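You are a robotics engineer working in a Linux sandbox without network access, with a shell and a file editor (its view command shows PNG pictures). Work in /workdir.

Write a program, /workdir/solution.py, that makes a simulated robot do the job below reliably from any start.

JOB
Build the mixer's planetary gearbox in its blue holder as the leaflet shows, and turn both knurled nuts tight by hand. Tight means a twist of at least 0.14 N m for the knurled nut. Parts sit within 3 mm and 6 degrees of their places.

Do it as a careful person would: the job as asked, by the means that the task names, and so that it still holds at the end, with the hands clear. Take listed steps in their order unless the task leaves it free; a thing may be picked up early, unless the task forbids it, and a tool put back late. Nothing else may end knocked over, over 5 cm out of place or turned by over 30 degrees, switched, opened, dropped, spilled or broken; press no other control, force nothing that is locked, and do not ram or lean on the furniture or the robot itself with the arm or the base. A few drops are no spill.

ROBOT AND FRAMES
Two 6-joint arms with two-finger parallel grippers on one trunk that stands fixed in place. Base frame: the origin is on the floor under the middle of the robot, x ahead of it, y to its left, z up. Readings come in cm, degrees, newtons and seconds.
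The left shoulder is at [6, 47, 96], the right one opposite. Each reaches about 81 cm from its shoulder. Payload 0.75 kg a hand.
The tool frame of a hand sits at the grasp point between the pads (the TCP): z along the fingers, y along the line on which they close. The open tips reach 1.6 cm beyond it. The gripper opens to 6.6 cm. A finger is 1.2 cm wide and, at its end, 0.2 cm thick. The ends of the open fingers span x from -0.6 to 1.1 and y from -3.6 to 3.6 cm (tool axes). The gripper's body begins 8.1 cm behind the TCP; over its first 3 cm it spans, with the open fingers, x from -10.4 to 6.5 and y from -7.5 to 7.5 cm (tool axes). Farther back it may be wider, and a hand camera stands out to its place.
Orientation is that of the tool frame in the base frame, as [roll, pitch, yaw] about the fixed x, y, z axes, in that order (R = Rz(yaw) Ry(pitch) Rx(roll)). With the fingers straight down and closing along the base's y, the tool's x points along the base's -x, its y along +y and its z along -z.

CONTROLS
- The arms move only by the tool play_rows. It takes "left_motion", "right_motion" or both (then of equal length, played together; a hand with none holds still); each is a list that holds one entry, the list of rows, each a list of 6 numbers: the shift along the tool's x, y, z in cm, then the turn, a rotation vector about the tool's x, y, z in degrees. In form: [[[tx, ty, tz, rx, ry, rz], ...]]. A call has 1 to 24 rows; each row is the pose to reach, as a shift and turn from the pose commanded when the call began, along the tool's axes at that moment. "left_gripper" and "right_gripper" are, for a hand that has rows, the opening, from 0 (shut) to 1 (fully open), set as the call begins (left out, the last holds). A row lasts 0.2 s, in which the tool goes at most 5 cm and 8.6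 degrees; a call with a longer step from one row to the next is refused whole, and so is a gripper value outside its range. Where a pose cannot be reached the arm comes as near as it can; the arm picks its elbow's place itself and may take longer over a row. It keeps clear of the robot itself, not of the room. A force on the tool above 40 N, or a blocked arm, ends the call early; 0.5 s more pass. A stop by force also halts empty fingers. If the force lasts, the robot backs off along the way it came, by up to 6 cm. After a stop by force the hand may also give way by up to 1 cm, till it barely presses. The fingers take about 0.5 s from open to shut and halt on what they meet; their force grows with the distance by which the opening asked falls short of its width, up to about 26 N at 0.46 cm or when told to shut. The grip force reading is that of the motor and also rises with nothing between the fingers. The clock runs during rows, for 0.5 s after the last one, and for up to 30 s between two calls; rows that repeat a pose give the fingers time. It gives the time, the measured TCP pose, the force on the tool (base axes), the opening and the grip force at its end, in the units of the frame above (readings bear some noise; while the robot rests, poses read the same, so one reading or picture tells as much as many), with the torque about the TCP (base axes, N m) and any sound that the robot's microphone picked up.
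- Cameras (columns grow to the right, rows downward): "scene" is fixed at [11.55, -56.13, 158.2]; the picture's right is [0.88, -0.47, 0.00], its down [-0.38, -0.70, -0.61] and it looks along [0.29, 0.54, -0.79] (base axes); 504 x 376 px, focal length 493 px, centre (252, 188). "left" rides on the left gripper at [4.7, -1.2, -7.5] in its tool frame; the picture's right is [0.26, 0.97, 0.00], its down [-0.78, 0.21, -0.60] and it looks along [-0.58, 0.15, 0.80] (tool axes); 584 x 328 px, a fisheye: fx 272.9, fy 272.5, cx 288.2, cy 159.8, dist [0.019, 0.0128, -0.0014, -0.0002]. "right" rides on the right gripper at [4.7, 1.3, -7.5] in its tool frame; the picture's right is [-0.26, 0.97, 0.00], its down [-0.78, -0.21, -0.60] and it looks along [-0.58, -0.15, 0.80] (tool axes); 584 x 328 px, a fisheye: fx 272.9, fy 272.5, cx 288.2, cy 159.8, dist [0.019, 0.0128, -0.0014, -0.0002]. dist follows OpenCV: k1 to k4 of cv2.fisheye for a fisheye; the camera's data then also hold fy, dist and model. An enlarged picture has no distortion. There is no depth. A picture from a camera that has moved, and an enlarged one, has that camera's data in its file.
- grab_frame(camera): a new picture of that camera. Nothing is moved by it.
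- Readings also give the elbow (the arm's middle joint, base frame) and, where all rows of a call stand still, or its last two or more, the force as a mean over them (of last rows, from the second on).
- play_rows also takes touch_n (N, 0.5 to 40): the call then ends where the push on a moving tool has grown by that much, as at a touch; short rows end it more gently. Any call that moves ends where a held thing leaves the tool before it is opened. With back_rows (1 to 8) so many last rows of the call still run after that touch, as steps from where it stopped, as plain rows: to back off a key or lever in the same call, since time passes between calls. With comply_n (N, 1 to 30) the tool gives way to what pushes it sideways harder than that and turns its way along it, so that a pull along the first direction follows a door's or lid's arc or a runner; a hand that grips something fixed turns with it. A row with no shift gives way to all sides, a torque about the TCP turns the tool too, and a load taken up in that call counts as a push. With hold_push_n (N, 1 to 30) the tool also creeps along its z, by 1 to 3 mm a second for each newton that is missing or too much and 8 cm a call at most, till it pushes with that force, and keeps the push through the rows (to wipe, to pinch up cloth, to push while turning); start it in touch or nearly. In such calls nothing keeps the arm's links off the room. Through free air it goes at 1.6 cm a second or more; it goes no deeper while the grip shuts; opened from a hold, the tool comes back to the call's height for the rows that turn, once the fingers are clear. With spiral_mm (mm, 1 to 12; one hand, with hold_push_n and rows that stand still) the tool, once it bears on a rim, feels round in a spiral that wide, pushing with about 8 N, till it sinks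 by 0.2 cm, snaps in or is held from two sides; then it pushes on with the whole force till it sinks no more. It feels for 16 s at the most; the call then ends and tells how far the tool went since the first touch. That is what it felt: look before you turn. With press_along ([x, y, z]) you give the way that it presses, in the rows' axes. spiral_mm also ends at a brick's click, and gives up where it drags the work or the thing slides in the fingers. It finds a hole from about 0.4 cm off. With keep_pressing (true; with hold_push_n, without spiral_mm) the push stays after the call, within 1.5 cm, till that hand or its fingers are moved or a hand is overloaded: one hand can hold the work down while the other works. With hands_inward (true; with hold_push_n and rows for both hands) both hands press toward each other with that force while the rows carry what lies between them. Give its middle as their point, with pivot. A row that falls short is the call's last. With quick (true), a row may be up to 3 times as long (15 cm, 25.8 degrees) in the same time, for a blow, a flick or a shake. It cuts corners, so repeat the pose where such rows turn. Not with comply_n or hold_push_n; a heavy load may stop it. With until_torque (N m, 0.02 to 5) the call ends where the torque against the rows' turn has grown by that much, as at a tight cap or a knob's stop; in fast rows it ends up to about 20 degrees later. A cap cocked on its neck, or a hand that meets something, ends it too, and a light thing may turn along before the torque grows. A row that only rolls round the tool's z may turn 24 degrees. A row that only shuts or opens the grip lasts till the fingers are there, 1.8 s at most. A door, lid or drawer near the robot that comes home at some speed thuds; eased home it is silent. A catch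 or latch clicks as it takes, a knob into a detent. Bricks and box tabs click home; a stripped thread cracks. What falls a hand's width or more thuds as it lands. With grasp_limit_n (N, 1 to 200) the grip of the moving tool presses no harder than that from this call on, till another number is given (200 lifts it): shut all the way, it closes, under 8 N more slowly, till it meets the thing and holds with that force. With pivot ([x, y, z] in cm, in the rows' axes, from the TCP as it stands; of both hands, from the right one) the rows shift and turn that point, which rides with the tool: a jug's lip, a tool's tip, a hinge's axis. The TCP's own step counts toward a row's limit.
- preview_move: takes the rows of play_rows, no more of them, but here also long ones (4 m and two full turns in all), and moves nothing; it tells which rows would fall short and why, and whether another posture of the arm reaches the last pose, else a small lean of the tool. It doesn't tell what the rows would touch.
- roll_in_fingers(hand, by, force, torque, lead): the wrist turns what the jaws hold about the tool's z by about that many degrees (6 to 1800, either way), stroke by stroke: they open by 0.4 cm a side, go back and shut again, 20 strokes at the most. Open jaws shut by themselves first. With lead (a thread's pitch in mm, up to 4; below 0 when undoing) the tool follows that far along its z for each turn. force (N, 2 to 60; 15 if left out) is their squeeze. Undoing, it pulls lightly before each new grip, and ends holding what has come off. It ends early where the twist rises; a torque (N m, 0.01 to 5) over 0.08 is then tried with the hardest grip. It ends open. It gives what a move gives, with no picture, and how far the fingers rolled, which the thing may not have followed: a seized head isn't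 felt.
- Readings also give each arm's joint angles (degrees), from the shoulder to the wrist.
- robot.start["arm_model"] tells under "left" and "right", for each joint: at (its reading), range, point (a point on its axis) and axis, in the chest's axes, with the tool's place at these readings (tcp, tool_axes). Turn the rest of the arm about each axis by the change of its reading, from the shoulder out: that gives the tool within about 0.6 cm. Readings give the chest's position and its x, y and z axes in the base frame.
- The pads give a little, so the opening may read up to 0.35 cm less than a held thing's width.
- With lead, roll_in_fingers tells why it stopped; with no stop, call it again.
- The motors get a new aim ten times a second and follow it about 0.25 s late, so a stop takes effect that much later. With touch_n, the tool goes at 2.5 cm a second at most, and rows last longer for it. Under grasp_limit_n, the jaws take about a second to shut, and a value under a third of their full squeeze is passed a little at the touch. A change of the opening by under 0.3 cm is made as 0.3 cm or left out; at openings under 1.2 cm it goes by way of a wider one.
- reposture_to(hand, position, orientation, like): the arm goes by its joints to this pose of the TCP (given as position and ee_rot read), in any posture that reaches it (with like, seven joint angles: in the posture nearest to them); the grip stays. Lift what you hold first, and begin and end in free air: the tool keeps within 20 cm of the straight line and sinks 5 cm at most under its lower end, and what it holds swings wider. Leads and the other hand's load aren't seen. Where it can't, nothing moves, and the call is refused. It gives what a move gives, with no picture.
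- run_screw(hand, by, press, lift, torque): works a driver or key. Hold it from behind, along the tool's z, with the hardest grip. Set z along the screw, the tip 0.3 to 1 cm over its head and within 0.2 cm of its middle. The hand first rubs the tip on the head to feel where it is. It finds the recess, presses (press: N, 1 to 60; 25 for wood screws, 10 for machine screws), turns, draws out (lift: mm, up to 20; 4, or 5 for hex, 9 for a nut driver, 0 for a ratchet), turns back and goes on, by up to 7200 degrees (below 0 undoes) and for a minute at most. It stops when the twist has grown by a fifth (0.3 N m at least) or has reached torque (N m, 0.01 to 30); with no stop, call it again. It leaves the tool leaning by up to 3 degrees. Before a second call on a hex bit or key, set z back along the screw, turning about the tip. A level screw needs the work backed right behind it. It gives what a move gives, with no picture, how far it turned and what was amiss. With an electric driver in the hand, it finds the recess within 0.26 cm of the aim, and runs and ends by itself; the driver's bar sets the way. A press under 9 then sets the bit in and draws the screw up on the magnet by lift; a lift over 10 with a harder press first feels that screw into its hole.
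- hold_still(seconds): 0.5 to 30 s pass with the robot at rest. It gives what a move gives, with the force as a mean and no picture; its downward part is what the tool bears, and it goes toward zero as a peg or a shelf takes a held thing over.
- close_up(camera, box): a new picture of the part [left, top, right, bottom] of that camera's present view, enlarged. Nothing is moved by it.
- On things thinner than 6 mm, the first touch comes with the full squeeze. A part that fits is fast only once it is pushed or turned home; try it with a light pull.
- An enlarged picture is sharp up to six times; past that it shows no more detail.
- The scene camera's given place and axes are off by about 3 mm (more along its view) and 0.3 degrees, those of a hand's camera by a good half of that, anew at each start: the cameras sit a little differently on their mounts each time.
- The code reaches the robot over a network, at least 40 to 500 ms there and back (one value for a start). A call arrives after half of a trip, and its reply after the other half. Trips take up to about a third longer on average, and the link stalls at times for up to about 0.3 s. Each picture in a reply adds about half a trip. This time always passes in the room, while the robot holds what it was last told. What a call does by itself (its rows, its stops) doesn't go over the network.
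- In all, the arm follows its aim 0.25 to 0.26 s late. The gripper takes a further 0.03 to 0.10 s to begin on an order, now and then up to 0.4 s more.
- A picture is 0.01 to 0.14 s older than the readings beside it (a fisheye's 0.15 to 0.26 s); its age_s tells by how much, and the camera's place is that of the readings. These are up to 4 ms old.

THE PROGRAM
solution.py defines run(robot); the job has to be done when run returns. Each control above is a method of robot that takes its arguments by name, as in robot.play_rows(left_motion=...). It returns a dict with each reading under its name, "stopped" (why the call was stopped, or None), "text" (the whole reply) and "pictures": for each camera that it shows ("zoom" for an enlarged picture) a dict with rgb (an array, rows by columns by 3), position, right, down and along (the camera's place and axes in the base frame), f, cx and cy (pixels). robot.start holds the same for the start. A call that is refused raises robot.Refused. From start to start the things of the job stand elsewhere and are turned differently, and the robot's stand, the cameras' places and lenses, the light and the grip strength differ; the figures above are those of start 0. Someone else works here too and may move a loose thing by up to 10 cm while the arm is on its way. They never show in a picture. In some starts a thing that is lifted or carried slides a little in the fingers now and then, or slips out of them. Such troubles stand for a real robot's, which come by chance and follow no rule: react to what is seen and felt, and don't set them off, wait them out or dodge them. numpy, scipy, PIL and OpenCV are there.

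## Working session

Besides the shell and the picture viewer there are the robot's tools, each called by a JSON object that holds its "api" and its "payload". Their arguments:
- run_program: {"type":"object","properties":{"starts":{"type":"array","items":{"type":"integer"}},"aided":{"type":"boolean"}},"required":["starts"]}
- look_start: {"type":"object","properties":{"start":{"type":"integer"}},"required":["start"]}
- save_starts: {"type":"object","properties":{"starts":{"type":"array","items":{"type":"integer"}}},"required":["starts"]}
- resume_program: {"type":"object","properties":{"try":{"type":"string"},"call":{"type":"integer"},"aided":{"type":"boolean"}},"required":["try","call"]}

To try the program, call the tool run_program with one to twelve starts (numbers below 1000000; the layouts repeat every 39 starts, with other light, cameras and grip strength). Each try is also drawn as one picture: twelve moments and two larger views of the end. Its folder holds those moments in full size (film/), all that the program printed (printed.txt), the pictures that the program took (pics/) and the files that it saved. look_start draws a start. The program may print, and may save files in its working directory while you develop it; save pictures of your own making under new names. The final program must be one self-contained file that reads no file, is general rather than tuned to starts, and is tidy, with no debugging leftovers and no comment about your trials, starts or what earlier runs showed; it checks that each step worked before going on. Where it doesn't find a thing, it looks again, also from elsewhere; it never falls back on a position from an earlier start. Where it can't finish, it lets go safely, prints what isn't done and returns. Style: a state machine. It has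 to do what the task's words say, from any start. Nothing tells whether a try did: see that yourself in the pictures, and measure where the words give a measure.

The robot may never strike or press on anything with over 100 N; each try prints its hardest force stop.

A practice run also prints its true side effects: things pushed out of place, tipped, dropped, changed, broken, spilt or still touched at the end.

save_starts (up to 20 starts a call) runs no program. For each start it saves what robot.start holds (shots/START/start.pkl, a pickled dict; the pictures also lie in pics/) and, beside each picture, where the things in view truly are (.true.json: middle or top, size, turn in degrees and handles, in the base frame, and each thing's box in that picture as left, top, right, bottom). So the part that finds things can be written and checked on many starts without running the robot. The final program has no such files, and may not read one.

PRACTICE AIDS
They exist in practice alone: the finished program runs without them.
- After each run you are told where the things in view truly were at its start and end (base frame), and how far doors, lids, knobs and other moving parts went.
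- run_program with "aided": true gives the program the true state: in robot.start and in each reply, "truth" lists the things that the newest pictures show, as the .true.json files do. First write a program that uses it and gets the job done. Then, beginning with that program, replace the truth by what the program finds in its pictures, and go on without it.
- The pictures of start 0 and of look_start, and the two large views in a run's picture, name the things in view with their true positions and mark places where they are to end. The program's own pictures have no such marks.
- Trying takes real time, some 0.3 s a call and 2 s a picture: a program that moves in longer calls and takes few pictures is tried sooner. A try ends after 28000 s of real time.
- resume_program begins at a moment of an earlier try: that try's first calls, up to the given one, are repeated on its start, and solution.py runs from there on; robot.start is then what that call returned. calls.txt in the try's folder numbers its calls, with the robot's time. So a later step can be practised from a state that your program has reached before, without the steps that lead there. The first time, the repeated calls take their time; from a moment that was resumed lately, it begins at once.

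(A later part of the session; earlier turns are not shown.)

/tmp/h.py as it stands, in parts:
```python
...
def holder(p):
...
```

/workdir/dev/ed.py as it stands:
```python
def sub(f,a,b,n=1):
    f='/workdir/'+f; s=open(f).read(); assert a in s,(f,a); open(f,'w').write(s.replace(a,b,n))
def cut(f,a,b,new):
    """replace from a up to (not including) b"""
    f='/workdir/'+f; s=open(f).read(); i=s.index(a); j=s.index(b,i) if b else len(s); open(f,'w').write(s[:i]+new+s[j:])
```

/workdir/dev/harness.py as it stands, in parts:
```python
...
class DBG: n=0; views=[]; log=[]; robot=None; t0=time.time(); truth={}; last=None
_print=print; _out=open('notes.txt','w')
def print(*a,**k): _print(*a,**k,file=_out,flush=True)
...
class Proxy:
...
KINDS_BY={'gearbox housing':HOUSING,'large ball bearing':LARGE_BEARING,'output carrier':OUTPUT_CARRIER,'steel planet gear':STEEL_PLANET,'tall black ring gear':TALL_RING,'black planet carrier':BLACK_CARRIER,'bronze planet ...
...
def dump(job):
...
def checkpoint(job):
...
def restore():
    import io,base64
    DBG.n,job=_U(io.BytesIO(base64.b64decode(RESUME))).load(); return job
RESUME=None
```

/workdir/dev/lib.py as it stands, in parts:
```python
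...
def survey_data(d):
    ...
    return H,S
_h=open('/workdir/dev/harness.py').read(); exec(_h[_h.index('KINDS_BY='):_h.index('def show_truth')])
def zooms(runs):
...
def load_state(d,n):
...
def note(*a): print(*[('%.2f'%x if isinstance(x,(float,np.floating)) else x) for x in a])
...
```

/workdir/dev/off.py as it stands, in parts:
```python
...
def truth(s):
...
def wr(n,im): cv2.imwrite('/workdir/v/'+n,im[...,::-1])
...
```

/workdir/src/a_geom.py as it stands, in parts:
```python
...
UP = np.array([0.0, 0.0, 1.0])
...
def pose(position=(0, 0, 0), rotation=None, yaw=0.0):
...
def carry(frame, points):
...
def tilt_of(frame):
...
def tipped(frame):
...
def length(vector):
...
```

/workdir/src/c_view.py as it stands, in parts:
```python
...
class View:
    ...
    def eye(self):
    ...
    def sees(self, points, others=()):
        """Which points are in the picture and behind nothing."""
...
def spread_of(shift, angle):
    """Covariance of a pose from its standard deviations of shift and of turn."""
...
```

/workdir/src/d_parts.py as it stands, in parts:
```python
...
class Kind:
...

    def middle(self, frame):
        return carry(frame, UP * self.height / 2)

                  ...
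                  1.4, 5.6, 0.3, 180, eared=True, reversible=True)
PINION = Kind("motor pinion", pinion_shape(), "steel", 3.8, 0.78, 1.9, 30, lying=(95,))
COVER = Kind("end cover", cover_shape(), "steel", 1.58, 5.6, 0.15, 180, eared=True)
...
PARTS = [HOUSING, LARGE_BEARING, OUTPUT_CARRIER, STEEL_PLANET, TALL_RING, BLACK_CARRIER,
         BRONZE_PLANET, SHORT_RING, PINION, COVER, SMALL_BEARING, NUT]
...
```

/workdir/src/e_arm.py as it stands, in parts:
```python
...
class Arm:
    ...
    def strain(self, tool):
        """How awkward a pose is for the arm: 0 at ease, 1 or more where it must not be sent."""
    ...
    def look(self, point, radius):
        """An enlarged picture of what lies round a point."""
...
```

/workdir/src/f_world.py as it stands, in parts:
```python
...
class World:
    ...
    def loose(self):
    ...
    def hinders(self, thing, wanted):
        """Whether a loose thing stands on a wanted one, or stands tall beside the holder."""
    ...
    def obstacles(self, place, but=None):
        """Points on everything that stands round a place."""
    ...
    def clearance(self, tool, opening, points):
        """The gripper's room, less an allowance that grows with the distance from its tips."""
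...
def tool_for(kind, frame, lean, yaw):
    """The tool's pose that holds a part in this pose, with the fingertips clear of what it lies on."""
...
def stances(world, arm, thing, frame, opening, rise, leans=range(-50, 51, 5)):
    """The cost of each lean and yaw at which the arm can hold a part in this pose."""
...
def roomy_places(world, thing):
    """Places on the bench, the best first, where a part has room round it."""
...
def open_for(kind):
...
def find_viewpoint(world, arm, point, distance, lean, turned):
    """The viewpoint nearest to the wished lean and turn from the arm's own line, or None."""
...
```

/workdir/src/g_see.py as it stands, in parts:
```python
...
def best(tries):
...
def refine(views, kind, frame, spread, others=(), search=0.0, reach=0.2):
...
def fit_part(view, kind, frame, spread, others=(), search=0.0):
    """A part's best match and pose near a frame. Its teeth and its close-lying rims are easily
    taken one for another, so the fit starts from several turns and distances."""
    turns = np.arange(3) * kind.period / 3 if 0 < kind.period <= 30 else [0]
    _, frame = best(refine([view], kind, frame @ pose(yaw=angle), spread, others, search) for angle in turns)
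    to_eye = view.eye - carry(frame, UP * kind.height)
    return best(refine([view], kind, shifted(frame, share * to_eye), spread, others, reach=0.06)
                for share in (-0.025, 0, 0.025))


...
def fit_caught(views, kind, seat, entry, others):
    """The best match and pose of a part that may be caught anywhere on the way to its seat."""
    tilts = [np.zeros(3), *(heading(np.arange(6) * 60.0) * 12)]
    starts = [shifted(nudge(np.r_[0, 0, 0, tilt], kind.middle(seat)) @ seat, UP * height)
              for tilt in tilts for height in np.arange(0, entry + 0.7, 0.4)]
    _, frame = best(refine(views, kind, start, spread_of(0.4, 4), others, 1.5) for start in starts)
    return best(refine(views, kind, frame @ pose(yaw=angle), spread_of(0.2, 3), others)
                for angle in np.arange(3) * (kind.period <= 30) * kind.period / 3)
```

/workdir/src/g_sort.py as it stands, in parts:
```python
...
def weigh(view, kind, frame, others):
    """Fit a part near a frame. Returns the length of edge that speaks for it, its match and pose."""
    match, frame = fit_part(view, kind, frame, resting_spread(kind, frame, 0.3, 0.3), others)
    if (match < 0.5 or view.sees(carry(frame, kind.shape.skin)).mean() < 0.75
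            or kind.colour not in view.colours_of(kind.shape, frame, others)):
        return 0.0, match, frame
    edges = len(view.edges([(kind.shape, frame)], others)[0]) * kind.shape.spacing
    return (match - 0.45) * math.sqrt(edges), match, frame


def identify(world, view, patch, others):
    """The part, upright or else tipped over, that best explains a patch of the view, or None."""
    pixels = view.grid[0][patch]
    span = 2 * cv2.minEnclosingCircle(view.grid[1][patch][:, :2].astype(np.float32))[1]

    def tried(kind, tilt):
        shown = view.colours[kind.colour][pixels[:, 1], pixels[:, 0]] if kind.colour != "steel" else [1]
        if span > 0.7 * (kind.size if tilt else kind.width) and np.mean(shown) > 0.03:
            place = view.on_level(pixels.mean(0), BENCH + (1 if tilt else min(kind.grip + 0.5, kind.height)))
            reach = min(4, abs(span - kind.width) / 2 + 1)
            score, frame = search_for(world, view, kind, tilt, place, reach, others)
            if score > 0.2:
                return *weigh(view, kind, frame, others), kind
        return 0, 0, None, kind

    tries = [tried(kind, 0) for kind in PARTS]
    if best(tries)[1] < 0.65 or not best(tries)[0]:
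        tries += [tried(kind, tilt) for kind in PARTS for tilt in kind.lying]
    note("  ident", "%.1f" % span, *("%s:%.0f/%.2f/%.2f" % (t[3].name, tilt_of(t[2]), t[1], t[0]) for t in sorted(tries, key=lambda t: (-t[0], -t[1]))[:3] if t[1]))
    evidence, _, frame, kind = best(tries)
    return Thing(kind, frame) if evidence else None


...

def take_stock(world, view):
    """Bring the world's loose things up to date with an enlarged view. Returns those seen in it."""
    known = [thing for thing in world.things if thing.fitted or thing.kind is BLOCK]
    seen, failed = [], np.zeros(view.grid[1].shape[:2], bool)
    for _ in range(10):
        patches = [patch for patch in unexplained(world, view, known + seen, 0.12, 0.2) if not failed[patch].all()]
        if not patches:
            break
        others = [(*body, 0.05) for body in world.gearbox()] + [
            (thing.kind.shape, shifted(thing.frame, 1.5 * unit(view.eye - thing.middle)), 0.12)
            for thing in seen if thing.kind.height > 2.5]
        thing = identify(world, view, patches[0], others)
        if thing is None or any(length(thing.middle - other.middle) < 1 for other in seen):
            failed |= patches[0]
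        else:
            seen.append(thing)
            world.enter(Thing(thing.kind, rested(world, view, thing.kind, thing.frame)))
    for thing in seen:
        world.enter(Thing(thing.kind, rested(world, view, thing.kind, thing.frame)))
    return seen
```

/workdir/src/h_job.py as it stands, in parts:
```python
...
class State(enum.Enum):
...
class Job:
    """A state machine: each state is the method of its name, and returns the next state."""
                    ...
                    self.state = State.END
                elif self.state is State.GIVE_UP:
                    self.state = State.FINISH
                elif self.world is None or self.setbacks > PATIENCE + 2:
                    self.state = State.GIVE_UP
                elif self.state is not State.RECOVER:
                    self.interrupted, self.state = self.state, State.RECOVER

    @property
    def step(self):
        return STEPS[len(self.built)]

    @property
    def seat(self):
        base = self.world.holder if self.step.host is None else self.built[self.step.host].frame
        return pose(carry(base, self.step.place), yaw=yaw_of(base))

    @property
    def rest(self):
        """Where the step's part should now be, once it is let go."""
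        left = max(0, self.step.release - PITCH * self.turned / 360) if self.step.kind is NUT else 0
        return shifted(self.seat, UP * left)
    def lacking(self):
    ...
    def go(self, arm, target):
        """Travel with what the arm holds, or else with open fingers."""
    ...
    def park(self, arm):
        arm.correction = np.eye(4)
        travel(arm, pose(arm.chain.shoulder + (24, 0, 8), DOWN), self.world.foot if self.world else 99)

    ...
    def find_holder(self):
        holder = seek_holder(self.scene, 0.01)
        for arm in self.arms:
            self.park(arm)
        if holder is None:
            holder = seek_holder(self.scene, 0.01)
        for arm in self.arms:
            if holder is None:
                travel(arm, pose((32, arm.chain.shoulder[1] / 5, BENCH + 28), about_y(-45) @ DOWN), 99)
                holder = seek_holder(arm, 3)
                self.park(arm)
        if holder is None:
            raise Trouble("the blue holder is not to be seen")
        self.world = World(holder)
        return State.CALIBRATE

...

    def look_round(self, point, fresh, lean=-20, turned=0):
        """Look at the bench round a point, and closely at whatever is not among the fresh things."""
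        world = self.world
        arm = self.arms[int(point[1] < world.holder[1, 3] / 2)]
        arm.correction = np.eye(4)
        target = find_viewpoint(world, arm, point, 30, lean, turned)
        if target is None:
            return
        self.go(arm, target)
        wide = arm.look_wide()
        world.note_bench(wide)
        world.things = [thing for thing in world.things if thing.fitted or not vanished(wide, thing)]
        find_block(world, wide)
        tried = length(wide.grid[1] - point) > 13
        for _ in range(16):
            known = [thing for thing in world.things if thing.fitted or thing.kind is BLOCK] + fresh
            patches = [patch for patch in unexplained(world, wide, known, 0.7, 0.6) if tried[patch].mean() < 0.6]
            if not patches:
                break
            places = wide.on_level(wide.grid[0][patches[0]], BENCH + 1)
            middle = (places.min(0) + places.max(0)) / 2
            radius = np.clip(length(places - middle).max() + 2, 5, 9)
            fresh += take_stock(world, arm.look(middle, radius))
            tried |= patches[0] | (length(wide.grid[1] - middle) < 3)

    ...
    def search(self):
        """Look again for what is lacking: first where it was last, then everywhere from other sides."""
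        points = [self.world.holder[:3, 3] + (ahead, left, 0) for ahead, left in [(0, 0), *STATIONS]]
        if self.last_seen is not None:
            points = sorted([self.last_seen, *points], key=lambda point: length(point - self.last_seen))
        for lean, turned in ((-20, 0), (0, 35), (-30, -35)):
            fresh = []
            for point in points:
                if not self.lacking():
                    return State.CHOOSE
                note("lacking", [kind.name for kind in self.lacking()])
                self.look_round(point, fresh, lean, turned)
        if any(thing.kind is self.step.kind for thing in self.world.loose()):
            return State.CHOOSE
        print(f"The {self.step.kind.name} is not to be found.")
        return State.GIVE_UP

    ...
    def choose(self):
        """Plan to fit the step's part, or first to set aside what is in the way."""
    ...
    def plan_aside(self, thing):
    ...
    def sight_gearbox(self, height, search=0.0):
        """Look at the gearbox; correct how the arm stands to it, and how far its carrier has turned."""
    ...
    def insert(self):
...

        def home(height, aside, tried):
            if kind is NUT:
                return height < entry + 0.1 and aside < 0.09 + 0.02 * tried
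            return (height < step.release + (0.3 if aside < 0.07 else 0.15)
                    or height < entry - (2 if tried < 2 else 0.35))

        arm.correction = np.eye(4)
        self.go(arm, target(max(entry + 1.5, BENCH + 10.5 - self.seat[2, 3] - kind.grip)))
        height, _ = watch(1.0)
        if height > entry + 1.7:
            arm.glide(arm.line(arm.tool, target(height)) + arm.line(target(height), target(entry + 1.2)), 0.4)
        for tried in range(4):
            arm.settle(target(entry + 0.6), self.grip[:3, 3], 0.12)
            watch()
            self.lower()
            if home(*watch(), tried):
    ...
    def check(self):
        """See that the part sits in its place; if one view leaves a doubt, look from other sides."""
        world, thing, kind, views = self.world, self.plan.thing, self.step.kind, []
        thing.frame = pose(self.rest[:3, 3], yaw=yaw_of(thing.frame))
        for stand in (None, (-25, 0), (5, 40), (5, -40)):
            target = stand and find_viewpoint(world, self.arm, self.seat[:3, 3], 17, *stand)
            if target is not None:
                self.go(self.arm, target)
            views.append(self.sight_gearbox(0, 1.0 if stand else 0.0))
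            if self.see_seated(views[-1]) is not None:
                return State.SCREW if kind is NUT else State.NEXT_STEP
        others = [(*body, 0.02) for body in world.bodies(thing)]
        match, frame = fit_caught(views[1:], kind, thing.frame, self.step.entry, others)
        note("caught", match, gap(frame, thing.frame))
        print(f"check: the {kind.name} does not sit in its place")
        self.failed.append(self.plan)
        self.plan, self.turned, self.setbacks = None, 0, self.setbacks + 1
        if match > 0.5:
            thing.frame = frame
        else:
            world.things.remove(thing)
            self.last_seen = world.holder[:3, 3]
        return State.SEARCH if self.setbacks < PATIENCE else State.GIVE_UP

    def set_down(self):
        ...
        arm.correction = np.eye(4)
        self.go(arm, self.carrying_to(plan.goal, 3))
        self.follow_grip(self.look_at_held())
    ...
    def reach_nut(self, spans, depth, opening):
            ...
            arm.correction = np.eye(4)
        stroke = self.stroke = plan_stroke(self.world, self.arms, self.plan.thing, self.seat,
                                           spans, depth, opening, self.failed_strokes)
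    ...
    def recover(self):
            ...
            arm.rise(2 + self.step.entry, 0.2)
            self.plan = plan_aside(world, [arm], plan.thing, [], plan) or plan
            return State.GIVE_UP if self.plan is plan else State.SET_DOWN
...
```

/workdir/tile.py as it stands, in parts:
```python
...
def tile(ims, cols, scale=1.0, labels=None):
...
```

```bash
cd /workdir; python3 - <<'E'
exec(open('/workdir/dev/ed.py').read())
f='src/h_job.py'
sub(f,'''        arm.correction = np.eye(4)
        target = find_viewpoint(world, arm, point, 30''','''        target = find_viewpoint(world, arm, point, 30''')
sub(f,'''        arm.correction = np.eye(4)
        self.go(arm, target(max''','''        self.go(arm, target(max''')
sub(f,'''        arm.correction = np.eye(4)
        self.go(arm, self.carrying_to''','''        self.go(arm, self.carrying_to''')
sub(f,'''        for arm in self.arms:
            arm.correction = np.eye(4)
        stroke = self.stroke''','''        stroke = self.stroke''')
sub(f,"find_viewpoint(world, self.arm, self.seat[:3, 3], 17, *stand)","find_viewpoint(world, self.arm, carry(self.seat, UP * kind.height), 18, *stand)")
sub(f,"self.sight_gearbox(0, 1.0 if stand else 0.0)","self.sight_gearbox(kind.grip, 1.0 if stand else 0.0)")
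sub(f,"plan_aside(world, [arm], plan.thing, [], plan)","plan_aside(world, [arm], plan.thing, self.failed, plan)")
sub('src/d_parts.py','''    def middle(self, frame):''','''    @property
    def phases(self):
        """Turns to try, so that one of them lays its teeth about right."""
        return np.arange(3) * self.period / 3 if 0 < self.period <= 30 else [0]

    def middle(self, frame):''')
f='src/g_see.py'
sub(f,'''    turns = np.arange(3) * kind.period / 3 if 0 < kind.period <= 30 else [0]
    _, frame = best(refine([view], kind, frame @ pose(yaw=angle), spread, others, search) for angle in turns)''','''    _, frame = best(refine([view], kind, frame @ pose(yaw=angle), spread, others, search)
                    for angle in kind.phases)''')
sub(f,'''    return best(refine(views, kind, frame @ pose(yaw=angle), spread_of(0.2, 3), others)
                for angle in np.arange(3) * (kind.period <= 30) * kind.period / 3)''','''    return best(refine(views, kind, frame @ pose(yaw=angle), spread_of(0.2, 3), others) for angle in kind.phases)''')
sub('dev/harness.py',"load(); return job","load()\n    for k,v in dict(stroke=None,failed=[],failed_strokes=[],doubts=[],interrupted=State.CHOOSE).items(): job.__dict__.setdefault(k,v)\n    job.plan=None; return job")
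E
cat > dev/t1.py <<'E'
UPTO=19
def judge(job):
    thing=job.plan.thing
    xs=[x for x in DBG.last or [] if KINDS_BY.get(x['name']) is thing.kind]
    x=min(xs,key=lambda x:length(np.array(x['centre'])-thing.middle),default=None)
    if x is None: return
    ok=x['tilt']<4 and abs(x['foot_top_z'][0]-job.seat[2,3])<.35
    print('   TRUTH',x['centre'],x['foot_top_z'],'tilt',x['tilt'],'seat z %.2f'%job.seat[2,3],'' if ok else 'BAD')
class Stop(Exception): pass
_next=Job.next_step
def _n(job): judge(job); return _next(job)
Job.next_step=_n
_choose=Job.choose
def _c(job):
    if getattr(job,'judged',None)!=len(job.built):
        job.judged=len(job.built); checkpoint(job); note('T',len(job.built),'%.0f'%(time.time()-DBG.t0))
        if not job.built: note('STOCK',[(t.kind.name,t.frame[:3,3].round(1).tolist(),round(tilt_of(t.frame))) for t in job.world.things if t.frame[2,3]>74.01 or tipped(t.frame)],len(job.world.things),[k.name for k in job.lacking()])
    if len(job.built)>=UPTO: raise Stop
    return _choose(job)
Job.choose=_c
def run(robot):
    DBG.robot=robot=Proxy(robot); job=restore() if RESUME else Job(robot)
    try: job.run()
    except Stop: pass
    except Exception: traceback.print_exc()
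    finally: _print('built',len(job.built),job.doubts); dump(job)
E
cat > dev/n0.py <<'E'
def nut_truth(job,tag):
    for x in DBG.last or []:
        if x['name']=='knurled nut' and length(np.array(x['centre'][:2])-job.seat[:2,3])<2: print('   ',tag,'truth',x['centre'],x['foot_top_z'],'yaw',x['yaw'],'tilt',x['tilt'])
E
cat > /tmp/o1.py <<'E'
exec(open('/workdir/dev/lib.py').read())
import time
def ls(d,k):
    j=load_state(d,sorted(int(f[-8:-4]) for f in glob.glob(d+'/state_*'))[k]); j.__dict__.update(stroke=None,failed=[],failed_strokes=[],doubts=[],plan=None); return j
for s,k in ((1,-1),(8,0),(5,0),(3,0),(14,0)):
    j=ls('runs/026_start%d'%s,k); t=time.time(); st=j.choose(); p=j.plan
    print(s,st,p.thing.kind.name,p.arm.name,p.lean,p.pick_yaw,p.place_yaw,p.cost,p.fits,p.goal[:3,3],'%.1f s'%(time.time()-t))
    print([(t.kind.name,(t.frame[:3,3]-j.world.holder[:3,3]).round(1)) for t in j.world.loose() if j.world.hinders(t,[])])
E
python3 /tmp/o1.py
```

```text
1 State.PICK knurled nut right -15 0 210 0.2982535456248833 True [45.3  -0.57 83.71] 0.9 s
[]
8 State.PICK housing left -20 120 120 0.413125 True [50.21  0.95 76.4 ] 1.9 s
[('motor pinion', array([-1.3,  3.8,  0.6]))]
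5 State.PICK output carrier right -10 180 0 0.25765625000000003 False [ 40.47 -32.9   74.  ] 0.4 s
[('output carrier', array([ 0.5, -4.4,  0.6]))]
3 State.PICK housing left -10 60 60 0.25765625000000003 True [50.27 11.04 76.4 ] 0.5 s
[]
14 State.PICK housing left -10 70 70 0.25765625000000003 True [45.39 11.12 76.4 ] 0.6 s
[]
```

```bash
cd /workdir; cat > /tmp/o2.py <<'E'
exec(open('/tmp/o1.py').read().split('for s,k')[0])
j=ls('runs/026_start8',0); w=j.world
t=[t for t in w.loose() if t.kind is PINION][0]
print(t.frame[:3,3]-w.holder[:3,3],[(o.kind.name,(o.middle-t.middle).round(1)) for o in w.loose() if length(o.middle-t.middle)<9])
pts=w.obstacles(carry(t.frame,UP*1.9),t)
for arm in j.arms:
    print(arm.name,len(stances(w,arm,t,t.frame,open_for(PINION),5)))
    for lean in (-40,-20,0,20,40):
        print(lean,' '.join('%d:%.2f/%.1f'%(y,w.clearance(tool_for(PINION,t.frame,lean,y),2.38,pts),arm.strain(tool_for(PINION,t.frame,lean,y))) for y in (60,80,90,100,120,240,270,300)))
print(list(itertools.islice(roomy_places(w,t),8)))
E
python3 /tmp/o2.py; python3 - <<'E'
import sys; sys.path.insert(0,'/workdir/dev')
from off import *
for s in (1,8,15,17):
    T=truth(s); h=[x for x in T if 'holder' in x['name']]; p=[x for x in T if 'pinion' in x['name']]
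    print(s,[x['centre'] for x in h],[(x['centre'],x['foot_top_z'],x['tilt']) for x in p])
E
```

```text
[-1.27  3.84  0.6 ] [('motor pinion', array([0., 0., 0.]))]
left 0
-40 60:-0.17/1.0 80:-1.92/0.0 90:-0.43/0.0 100:-0.11/0.0 120:-0.29/0.8 240:-0.35/9.0 270:-0.22/9.0 300:-0.30/9.0
-20 60:-0.21/0.7 80:-0.15/0.0 90:-0.03/0.0 100:-0.23/0.0 120:-0.26/0.0 240:-0.23/9.0 270:-0.23/9.0 300:-0.24/9.0
0 60:-0.21/1.5 80:-0.27/1.3 90:-0.01/1.3 100:-0.23/1.3 120:-0.29/1.2 240:-0.21/1.7 270:-0.18/2.0 300:-0.29/9.0
20 60:-0.19/9.0 80:-0.29/9.0 90:-0.07/9.0 100:-0.23/9.0 120:-0.24/9.0 240:-0.21/0.8 270:-0.10/0.0 300:-0.26/0.0
40 60:-0.35/9.0 80:-0.34/9.0 90:-0.22/9.0 100:-0.28/9.0 120:-0.25/9.0 240:-0.42/0.9 270:-1.00/0.0 300:-1.14/0.8
right 0
-40 60:-0.17/9.0 80:-1.92/9.0 90:-0.43/9.0 100:-0.11/9.0 120:-0.29/9.0 240:-0.35/0.5 270:-0.22/0.6 300:-0.30/9.0
-20 60:-0.21/9.0 80:-0.15/9.0 90:-0.03/9.0 100:-0.23/9.0 120:-0.26/9.0 240:-0.23/1.5 270:-0.23/9.0 300:-0.24/9.0
0 60:-0.21/9.0 80:-0.27/9.0 90:-0.01/9.0 100:-0.23/9.0 120:-0.29/9.0 240:-0.21/9.0 270:-0.18/9.0 300:-0.29/9.0
20 60:-0.19/9.0 80:-0.29/9.0 90:-0.07/9.0 100:-0.23/9.0 120:-0.24/9.0 240:-0.21/9.0 270:-0.10/9.0 300:-0.26/9.0
40 60:-0.35/0.4 80:-0.34/0.2 90:-0.22/0.7 100:-0.28/1.6 120:-0.25/9.0 240:-0.42/9.0 270:-1.00/9.0 300:-1.14/9.0
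[array([39.01, 15.55, 74.  ]), array([ 37.41, -33.25,  74.  ]), array([35.41,  1.95, 74.  ]), array([40.21, 21.55, 74.  ]), array([ 41.41, -13.25,  74.  ]), array([35.01, -4.05, 74.  ]), array([35.01, 10.75, 74.  ]), array([ 42.61, -36.45,  74.  ])]
1 [] [([51.2, -4.5, 75.9], [74.0, 77.8], 0)]
8 [] []
15 [] [([46.6, 3.7, 76.5], [74.6, 78.4], 0)]
17 [] [([46.5, -0.2, 76.5], [74.6, 78.4], 0)]
```

```bash
cd /workdir; sed -i 's/"steel", 3.8, 0.78, 1.9, 30/"steel", 3.8, 0.78, 2.8, 30/' src/d_parts.py; python3 /tmp/o1.py | sed -n 3,4p; python3 /tmp/sv.py runs/025_start19 2>&1 | cut -c1-260; R=026_start1:970 ./mk harness n0 t1
```

```text
8 State.PICK motor pinion left -30 90 30 2.3620488974785516 False [39.01 15.55 74.  ] 0.4 s
[('motor pinion', array([-1.3,  3.8,  0.6]))]
['block 0.7692660451225108 225 17.987947463989258']
['block 0.22273336197363167 205 15.836628913879395']
['block 0.7547535244438113 223 8.06877326965332']
FALSE 67 steel planet [32.3 -5.6 74.1]
  ident 5.4 steel planet:90/0.55/0.28 motor pinion:96/0.28/0.00 steel planet:0/0.26/0.00
  ident 5.4 steel planet:90/0.55/0.28 motor pinion:96/0.27/0.00 steel planet:0/0.26/0.00
  ident 2.6 bronze planet:0/0.81/1.08 steel planet:0/0.77/0.00 knurled nut:1/0.43/0.00
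  ident 2.1 steel planet:1/0.86/0.00 motor pinion:0/0.32/0.00 steel planet:92/0.27/0.00
runs/025_start19 14s 15 nuts [] [('steel planet', np.float64(0.8))] [(np.float64(-140.0), np.float64(-39.0), np.float64(10.0)), (np.float64(-21.0), np.float64(22.0), np.float64(10.0)), (np.float64(35.0), np.float64(160.0), np.float64(10.0))]
```

```bash
cd /workdir; cat > /tmp/o3.py <<'E'
exec(open('/workdir/dev/lib.py').read())
H,S=survey_data('runs/025_start19')
allt=list({(x['name'],tuple(x['centre'])):x for s in S for x in s['truth'] if x['name'] in KINDS_BY}.values())
print(H[:3,3]); 
for x in allt: print(x['name'],x['centre'],x['tilt'])
wr('a.png',tile([s['view'].rgb for s in S if s['tag']=='zoom'],5)); print([s['n'] for s in S if s['tag']=='zoom'])
E
python3 /tmp/o3.py
```

```text
[44.91 -9.7  74.  ]
gearbox housing [34.2, -1.9, 77.8] 0
large ball bearing [42.1, 0.2, 74.4] 0
output carrier [52.2, -7.7, 75.6] 71
black planet carrier [49.6, -28.8, 77.3] 0
motor pinion [49.4, -44.7, 75.9] 0
steel planet gear [30.7, -16.5, 74.6] 0
steel planet gear [37.1, -29.4, 74.6] 0
steel planet gear [42.7, -24.2, 74.6] 0
steel planet gear [42.1, -42.4, 74.6] 0
bronze planet gear [37.3, -14.8, 74.5] 0
bronze planet gear [29.9, -9.7, 74.5] 0
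bronze planet gear [29.2, -22.0, 74.5] 0
tall black ring gear [30.3, 16.6, 75.0] 0
short bronze ring gear [46.5, 11.1, 74.7] 0
gearbox end cover [57.9, 21.7, 74.8] 0
small ball bearing [62.4, -36.8, 74.4] 0
[47, 48, 49, 50, 51, 54, 55, 58, 59, 60, 65, 66, 67, 70, 73, 74]
```

View /workdir/v/a.png

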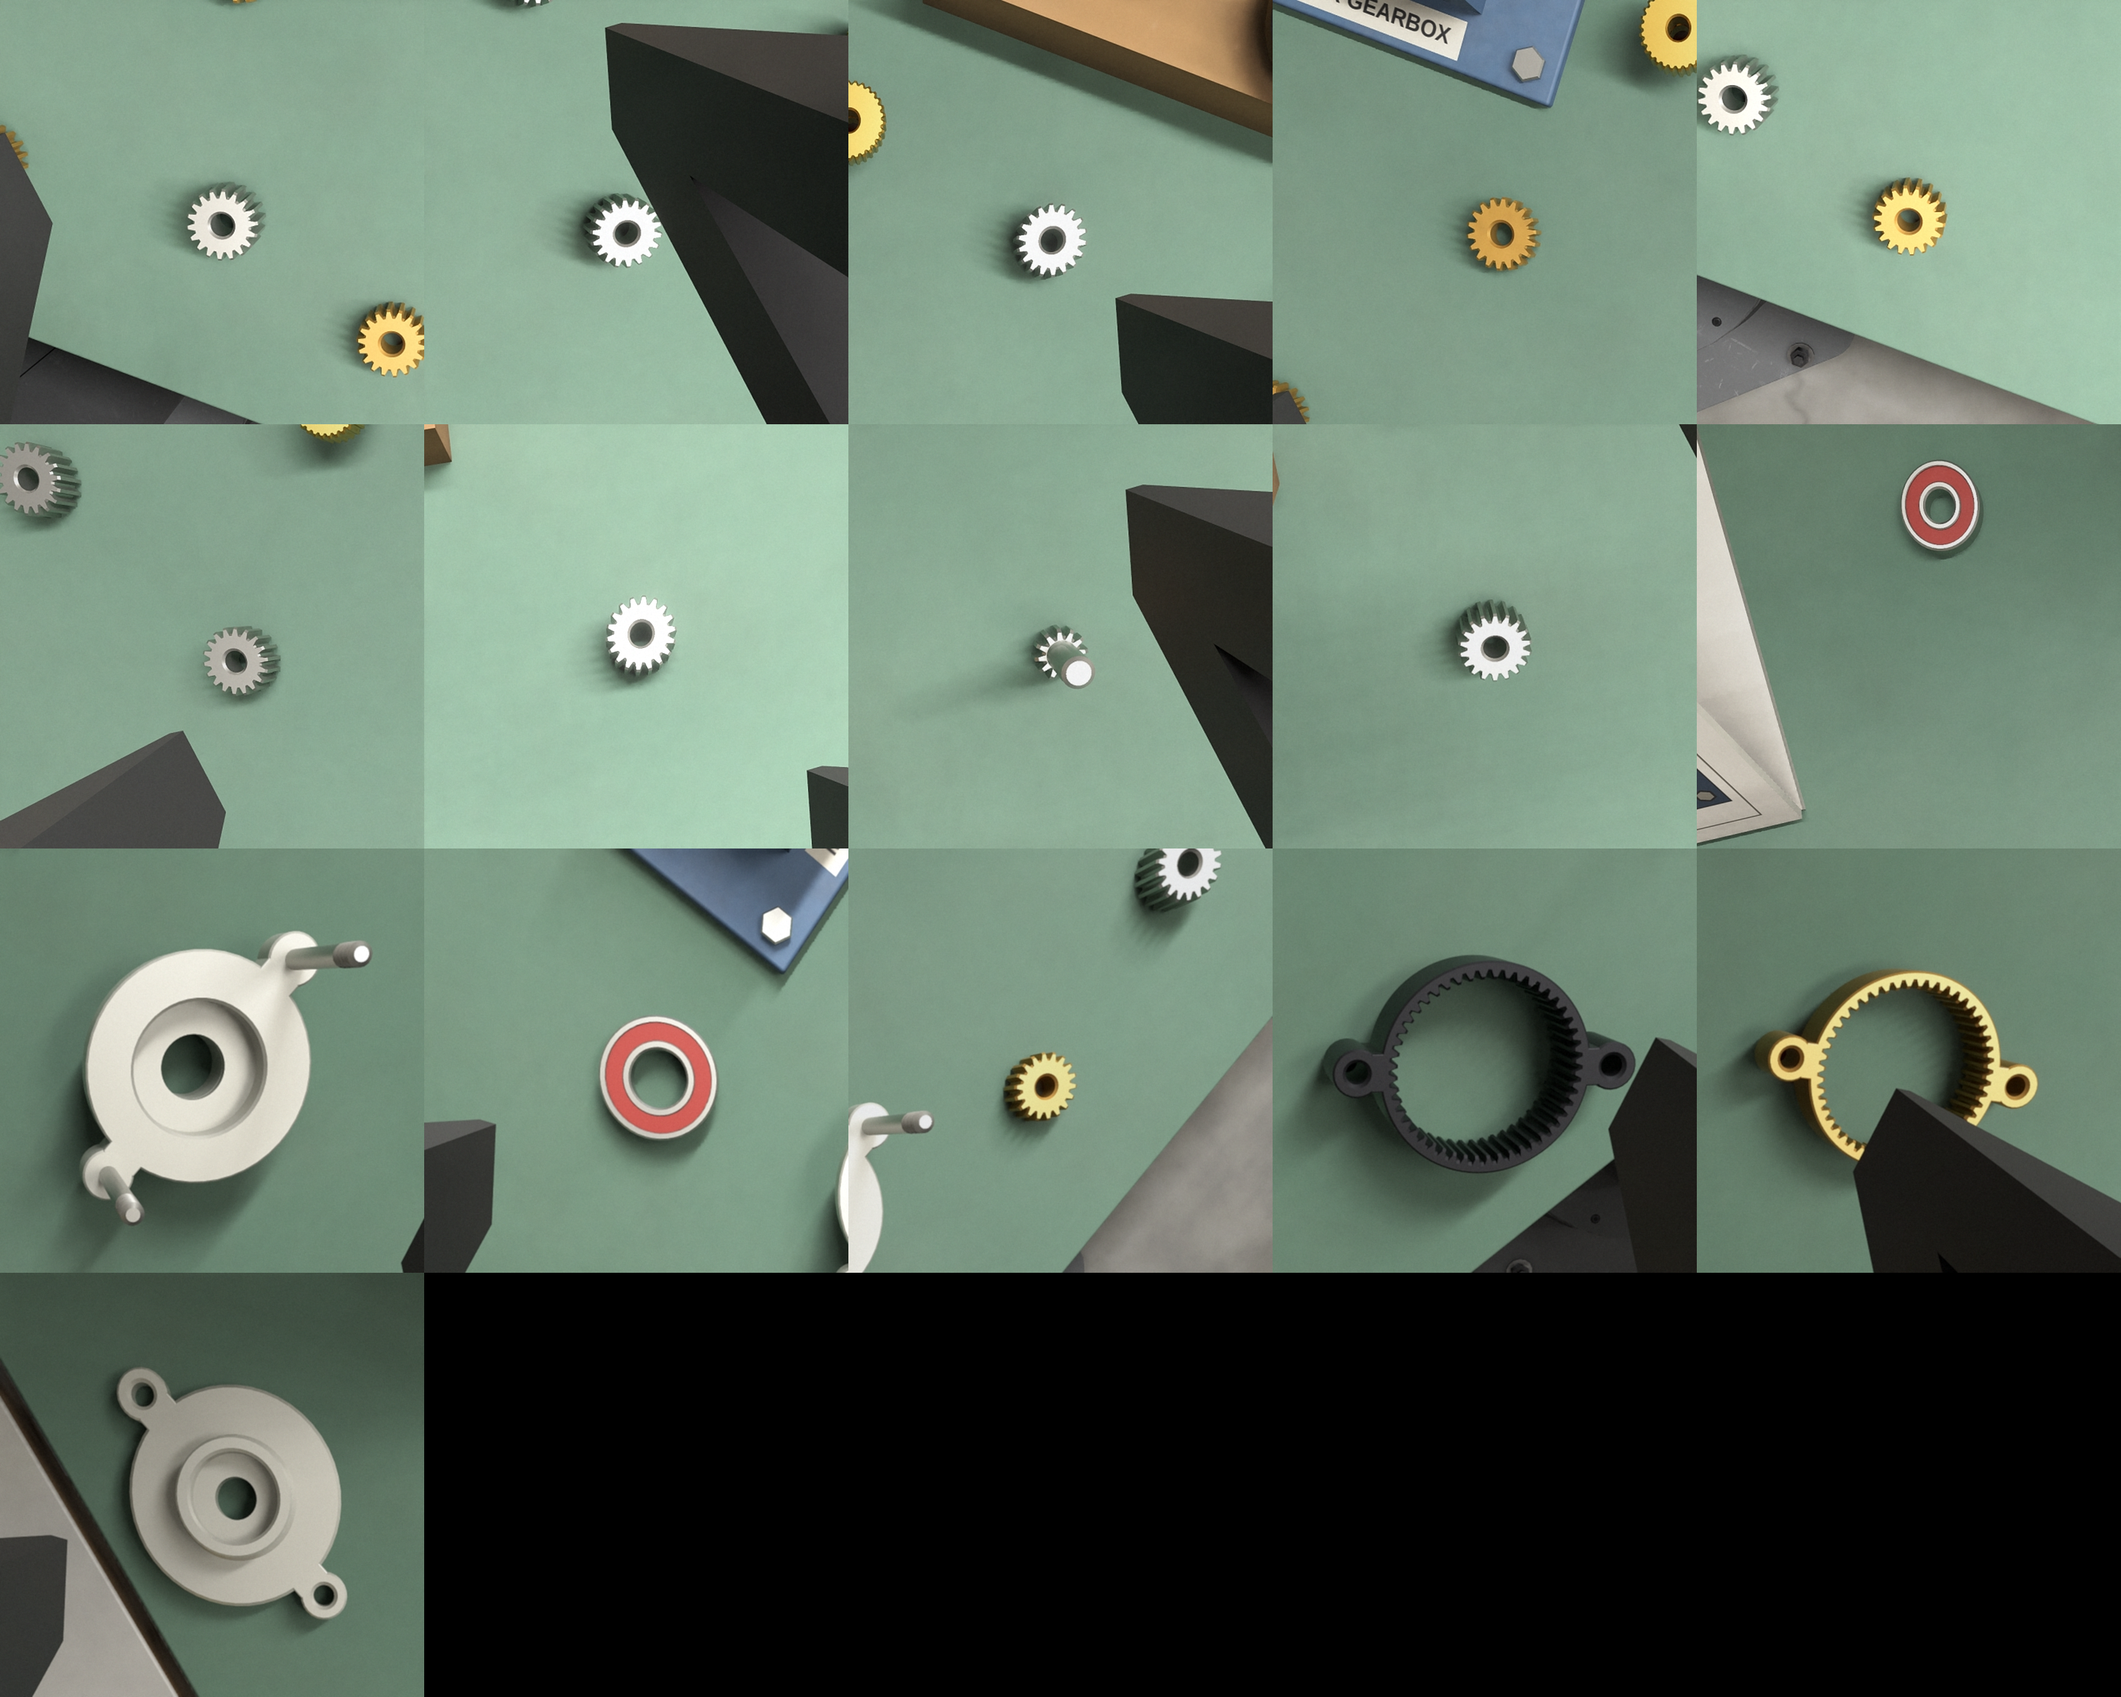

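```bash
cd /workdir; python3 - <<'E'
exec(open('/workdir/dev/ed.py').read())
f='src/g_sort.py'
sub(f,'''    if (match < 0.5 or view.sees(''','''    if (match < 0.5 + 0.05 * tipped(frame) or view.sees(''')
sub(f,'''def identify(world, view, patch, others):
    """The part, upright or else tipped over, that best explains a patch of the view, or None."""''','''def identify(world, view, patch, others, missed):
    """The part that best explains a patch of the view, or None. Missed kinds may have tipped over."""''')
sub(f,"for kind in PARTS for tilt in kind.lying]","for kind in missed for tilt in kind.lying]")
sub(f,"def take_stock(world, view):","def take_stock(world, view, missed):")
sub(f,"identify(world, view, patches[0], others)","identify(world, view, patches[0], others, missed)")
f='src/h_job.py'
sub(f,"def look_round(self, point, fresh, lean=-20, turned=0):","def look_round(self, point, fresh, lean=-20, turned=0, missed=()):")
sub(f,"take_stock(world, arm.look(middle, radius))","take_stock(world, arm.look(middle, radius), missed)")
sub(f,"self.look_round(point, fresh, lean, turned)","self.look_round(point, fresh, lean, turned, self.lacking())")
E
R=026_start1:970 ./mk harness n0 t1
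```

```text
(no output)
```

{"api": "resume_program", "payload": {"try": "026_start1", "call": 970, "aided": true}}

```text
start 1: the program ran to its end; ended at 1383 s after 59 calls; force stops 0; side effects: gb nut is still touched; picture: runs/037_start1/film.png
truly, at the start (base frame, cm): gearbox housing middle [35.1, 2.9, 77.8], turned -102.0 degrees; large ball bearing middle [44.6, 24.8, 74.4], turned -134.0 degrees; output carrier middle [37.1, -40.6, 77.0], turned 153.0 degrees; black planet carrier middle [48.2, -28.5, 77.3], turned -90.0 degrees; motor pinion middle [51.2, -4.5, 75.9], turned 167.0 degrees; steel planet gear middle [29.9, -7.4, 74.6], turned -117.0 degrees; steel planet gear middle [36.7, -24.3, 74.6], turned 77.0 degrees; steel planet gear middle [39.8, -32.7, 74.6], turned -87.0 degrees; steel planet gear middle [26.6, -16.4, 74.6], turned -68.0 degrees; bronze planet gear middle [36.6, -7.6, 74.5], turned 61.0 degrees; bronze planet gear middle [34.7, -11.9, 74.5], turned -2.0 degrees; bronze planet gear middle [43.7, -13.8, 74.5], turned 20.0 degrees; tall black ring gear middle [32.6, 23.1, 75.0], turned -164.0 degrees; short bronze ring gear middle [40.2, 13.6, 74.7], turned -173.0 degrees; gearbox end cover middle [53.7, 24.8, 74.8], turned 125.0 degrees; small ball bearing middle [58.0, -35.4, 74.4], turned 52.0 degrees
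truly, at the end (base frame, cm): gearbox housing middle [45.1, -4.4, 80.2], turned -88.0 degrees; motor pinion middle [45.1, -4.3, 83.3], turned -57.0 degrees; tall black ring gear middle [45.1, -4.4, 80.0], turned -88.0 degrees; short bronze ring gear middle [45.1, -4.4, 81.7], turned 92.0 degrees; gearbox end cover middle [45.1, -4.3, 83.3], turned 92.0 degrees; small ball bearing middle [45.1, -4.3, 83.7], turned 137.0 degrees; knurled nut middle [47.6, -14.9, 74.9], turned -88.0 degrees; knurled nut middle [45.0, -1.0, 84.7], turned -140.0 degrees; mixer gearbox leaflet middle [64.5, -3.5, 87.3], turned -89.0 degrees; hammer nose barrel middle [36.6, 55.0, 80.4], turned -90.0 degrees; shaft rack middle [48.2, -27.6, 75.3], turned -90.0 degrees; orange ring middle [25.6, 43.5, 74.7], turned -90.0 degrees; cracked buffer ring middle [36.6, 43.5, 74.7], turned -90.0 degrees; yellow scrap tray middle [47.1, 43.0, 75.5], turned -90.0 degrees; grey grip sleeve middle [36.6, 67.0, 76.5], turned -90.0 degrees; bronze stop ring middle [25.6, 66.5, 74.4], turned -90.0 degrees
Traceback (most recent call last):
  File "solution.py", line 2362, in run
    try: job.run()
         ~~~~~~~^^
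  File "solution.py", line 1694, in run
    self.state = getattr(self, self.state.name.lower())()
                 ~~~~~~~~~~~~~~~~~~~~~~~~~~~~~~~~~~~~~~^^
  File "solution.py", line 2038, in insert
    self.let_go(target(self.rest[2, 3] - self.seat[2, 3]) @ self.grip)
                       ^^^^^^^^^
  File "solution.py", line 1719, in rest
    left = max(0, self.step.release - PITCH * self.turned / 360) if self.step.kind is NUT else 0
                                              ^^^^^^^^^^^
AttributeError: 'Job' object has no attribute 'turned'
built 16 []
real 85 s, cpu 5 s, calls 1029
```

```bash
cd /workdir; sed -i 's/dict(stroke=None,/dict(turned=0,stroke=None,/' dev/harness.py; R=026_start1:970 ./mk harness n0 t1
```

```text
(no output)
```

{"api": "resume_program", "payload": {"try": "026_start1", "call": 970, "aided": true}}

```text
start 1: the program ran to its end; ended at 2259 s after 497 calls; force stops 0; side effects: none; picture: runs/038_start1/film.png
truly, at the start (base frame, cm): gearbox housing middle [35.1, 2.9, 77.8], turned -102.0 degrees; large ball bearing middle [44.6, 24.8, 74.4], turned -134.0 degrees; output carrier middle [37.1, -40.6, 77.0], turned 153.0 degrees; black planet carrier middle [48.2, -28.5, 77.3], turned -90.0 degrees; motor pinion middle [51.2, -4.5, 75.9], turned 167.0 degrees; steel planet gear middle [29.9, -7.4, 74.6], turned -117.0 degrees; steel planet gear middle [36.7, -24.3, 74.6], turned 77.0 degrees; steel planet gear middle [39.8, -32.7, 74.6], turned -87.0 degrees; steel planet gear middle [26.6, -16.4, 74.6], turned -68.0 degrees; bronze planet gear middle [36.6, -7.6, 74.5], turned 61.0 degrees; bronze planet gear middle [34.7, -11.9, 74.5], turned -2.0 degrees; bronze planet gear middle [43.7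, -13.8, 74.5], turned 20.0 degrees; tall black ring gear middle [32.6, 23.1, 75.0], turned -164.0 degrees; short bronze ring gear middle [40.2, 13.6, 74.7], turned -173.0 degrees; gearbox end cover middle [53.7, 24.8, 74.8], turned 125.0 degrees; small ball bearing middle [58.0, -35.4, 74.4], turned 52.0 degrees
truly, at the end (base frame, cm): gearbox housing middle [45.1, -4.5, 80.2], turned -92.0 degrees; motor pinion middle [45.1, -4.5, 83.3], turned -72.0 degrees; tall black ring gear middle [45.1, -4.4, 80.0], turned -93.0 degrees; short bronze ring gear middle [45.1, -4.5, 81.7], turned 88.0 degrees; gearbox end cover middle [45.1, -4.5, 83.2], turned 88.0 degrees; small ball bearing middle [45.1, -4.5, 83.7], turned 122.0 degrees; knurled nut middle [45.0, -7.9, 84.2], turned 149.0 degrees; knurled nut middle [45.2, -1.1, 84.2], turned 158.0 degrees; hammer nose barrel middle [36.6, 55.0, 80.4], turned -90.0 degrees; orange ring middle [25.6, 43.5, 74.7], turned -90.0 degrees; cracked buffer ring middle [36.6, 43.5, 74.7], turned -90.0 degrees; black end plate middle [33.1, -53.0, 74.6], turned -90.0 degrees; motor cylinder middle [42.1, -52.5, 76.0], turned -90.0 degrees; yellow scrap tray middle [47.1, 43.0, 75.5], turned -90.0 degrees; grey grip sleeve middle [36.6, 67.0, 76.5], turned -90.0 degrees; bronze stop ring middle [25.6, 66.5, 74.4], turned -90.0 degrees
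built 18 []
real 1259 s, cpu 30 s, calls 1467
```

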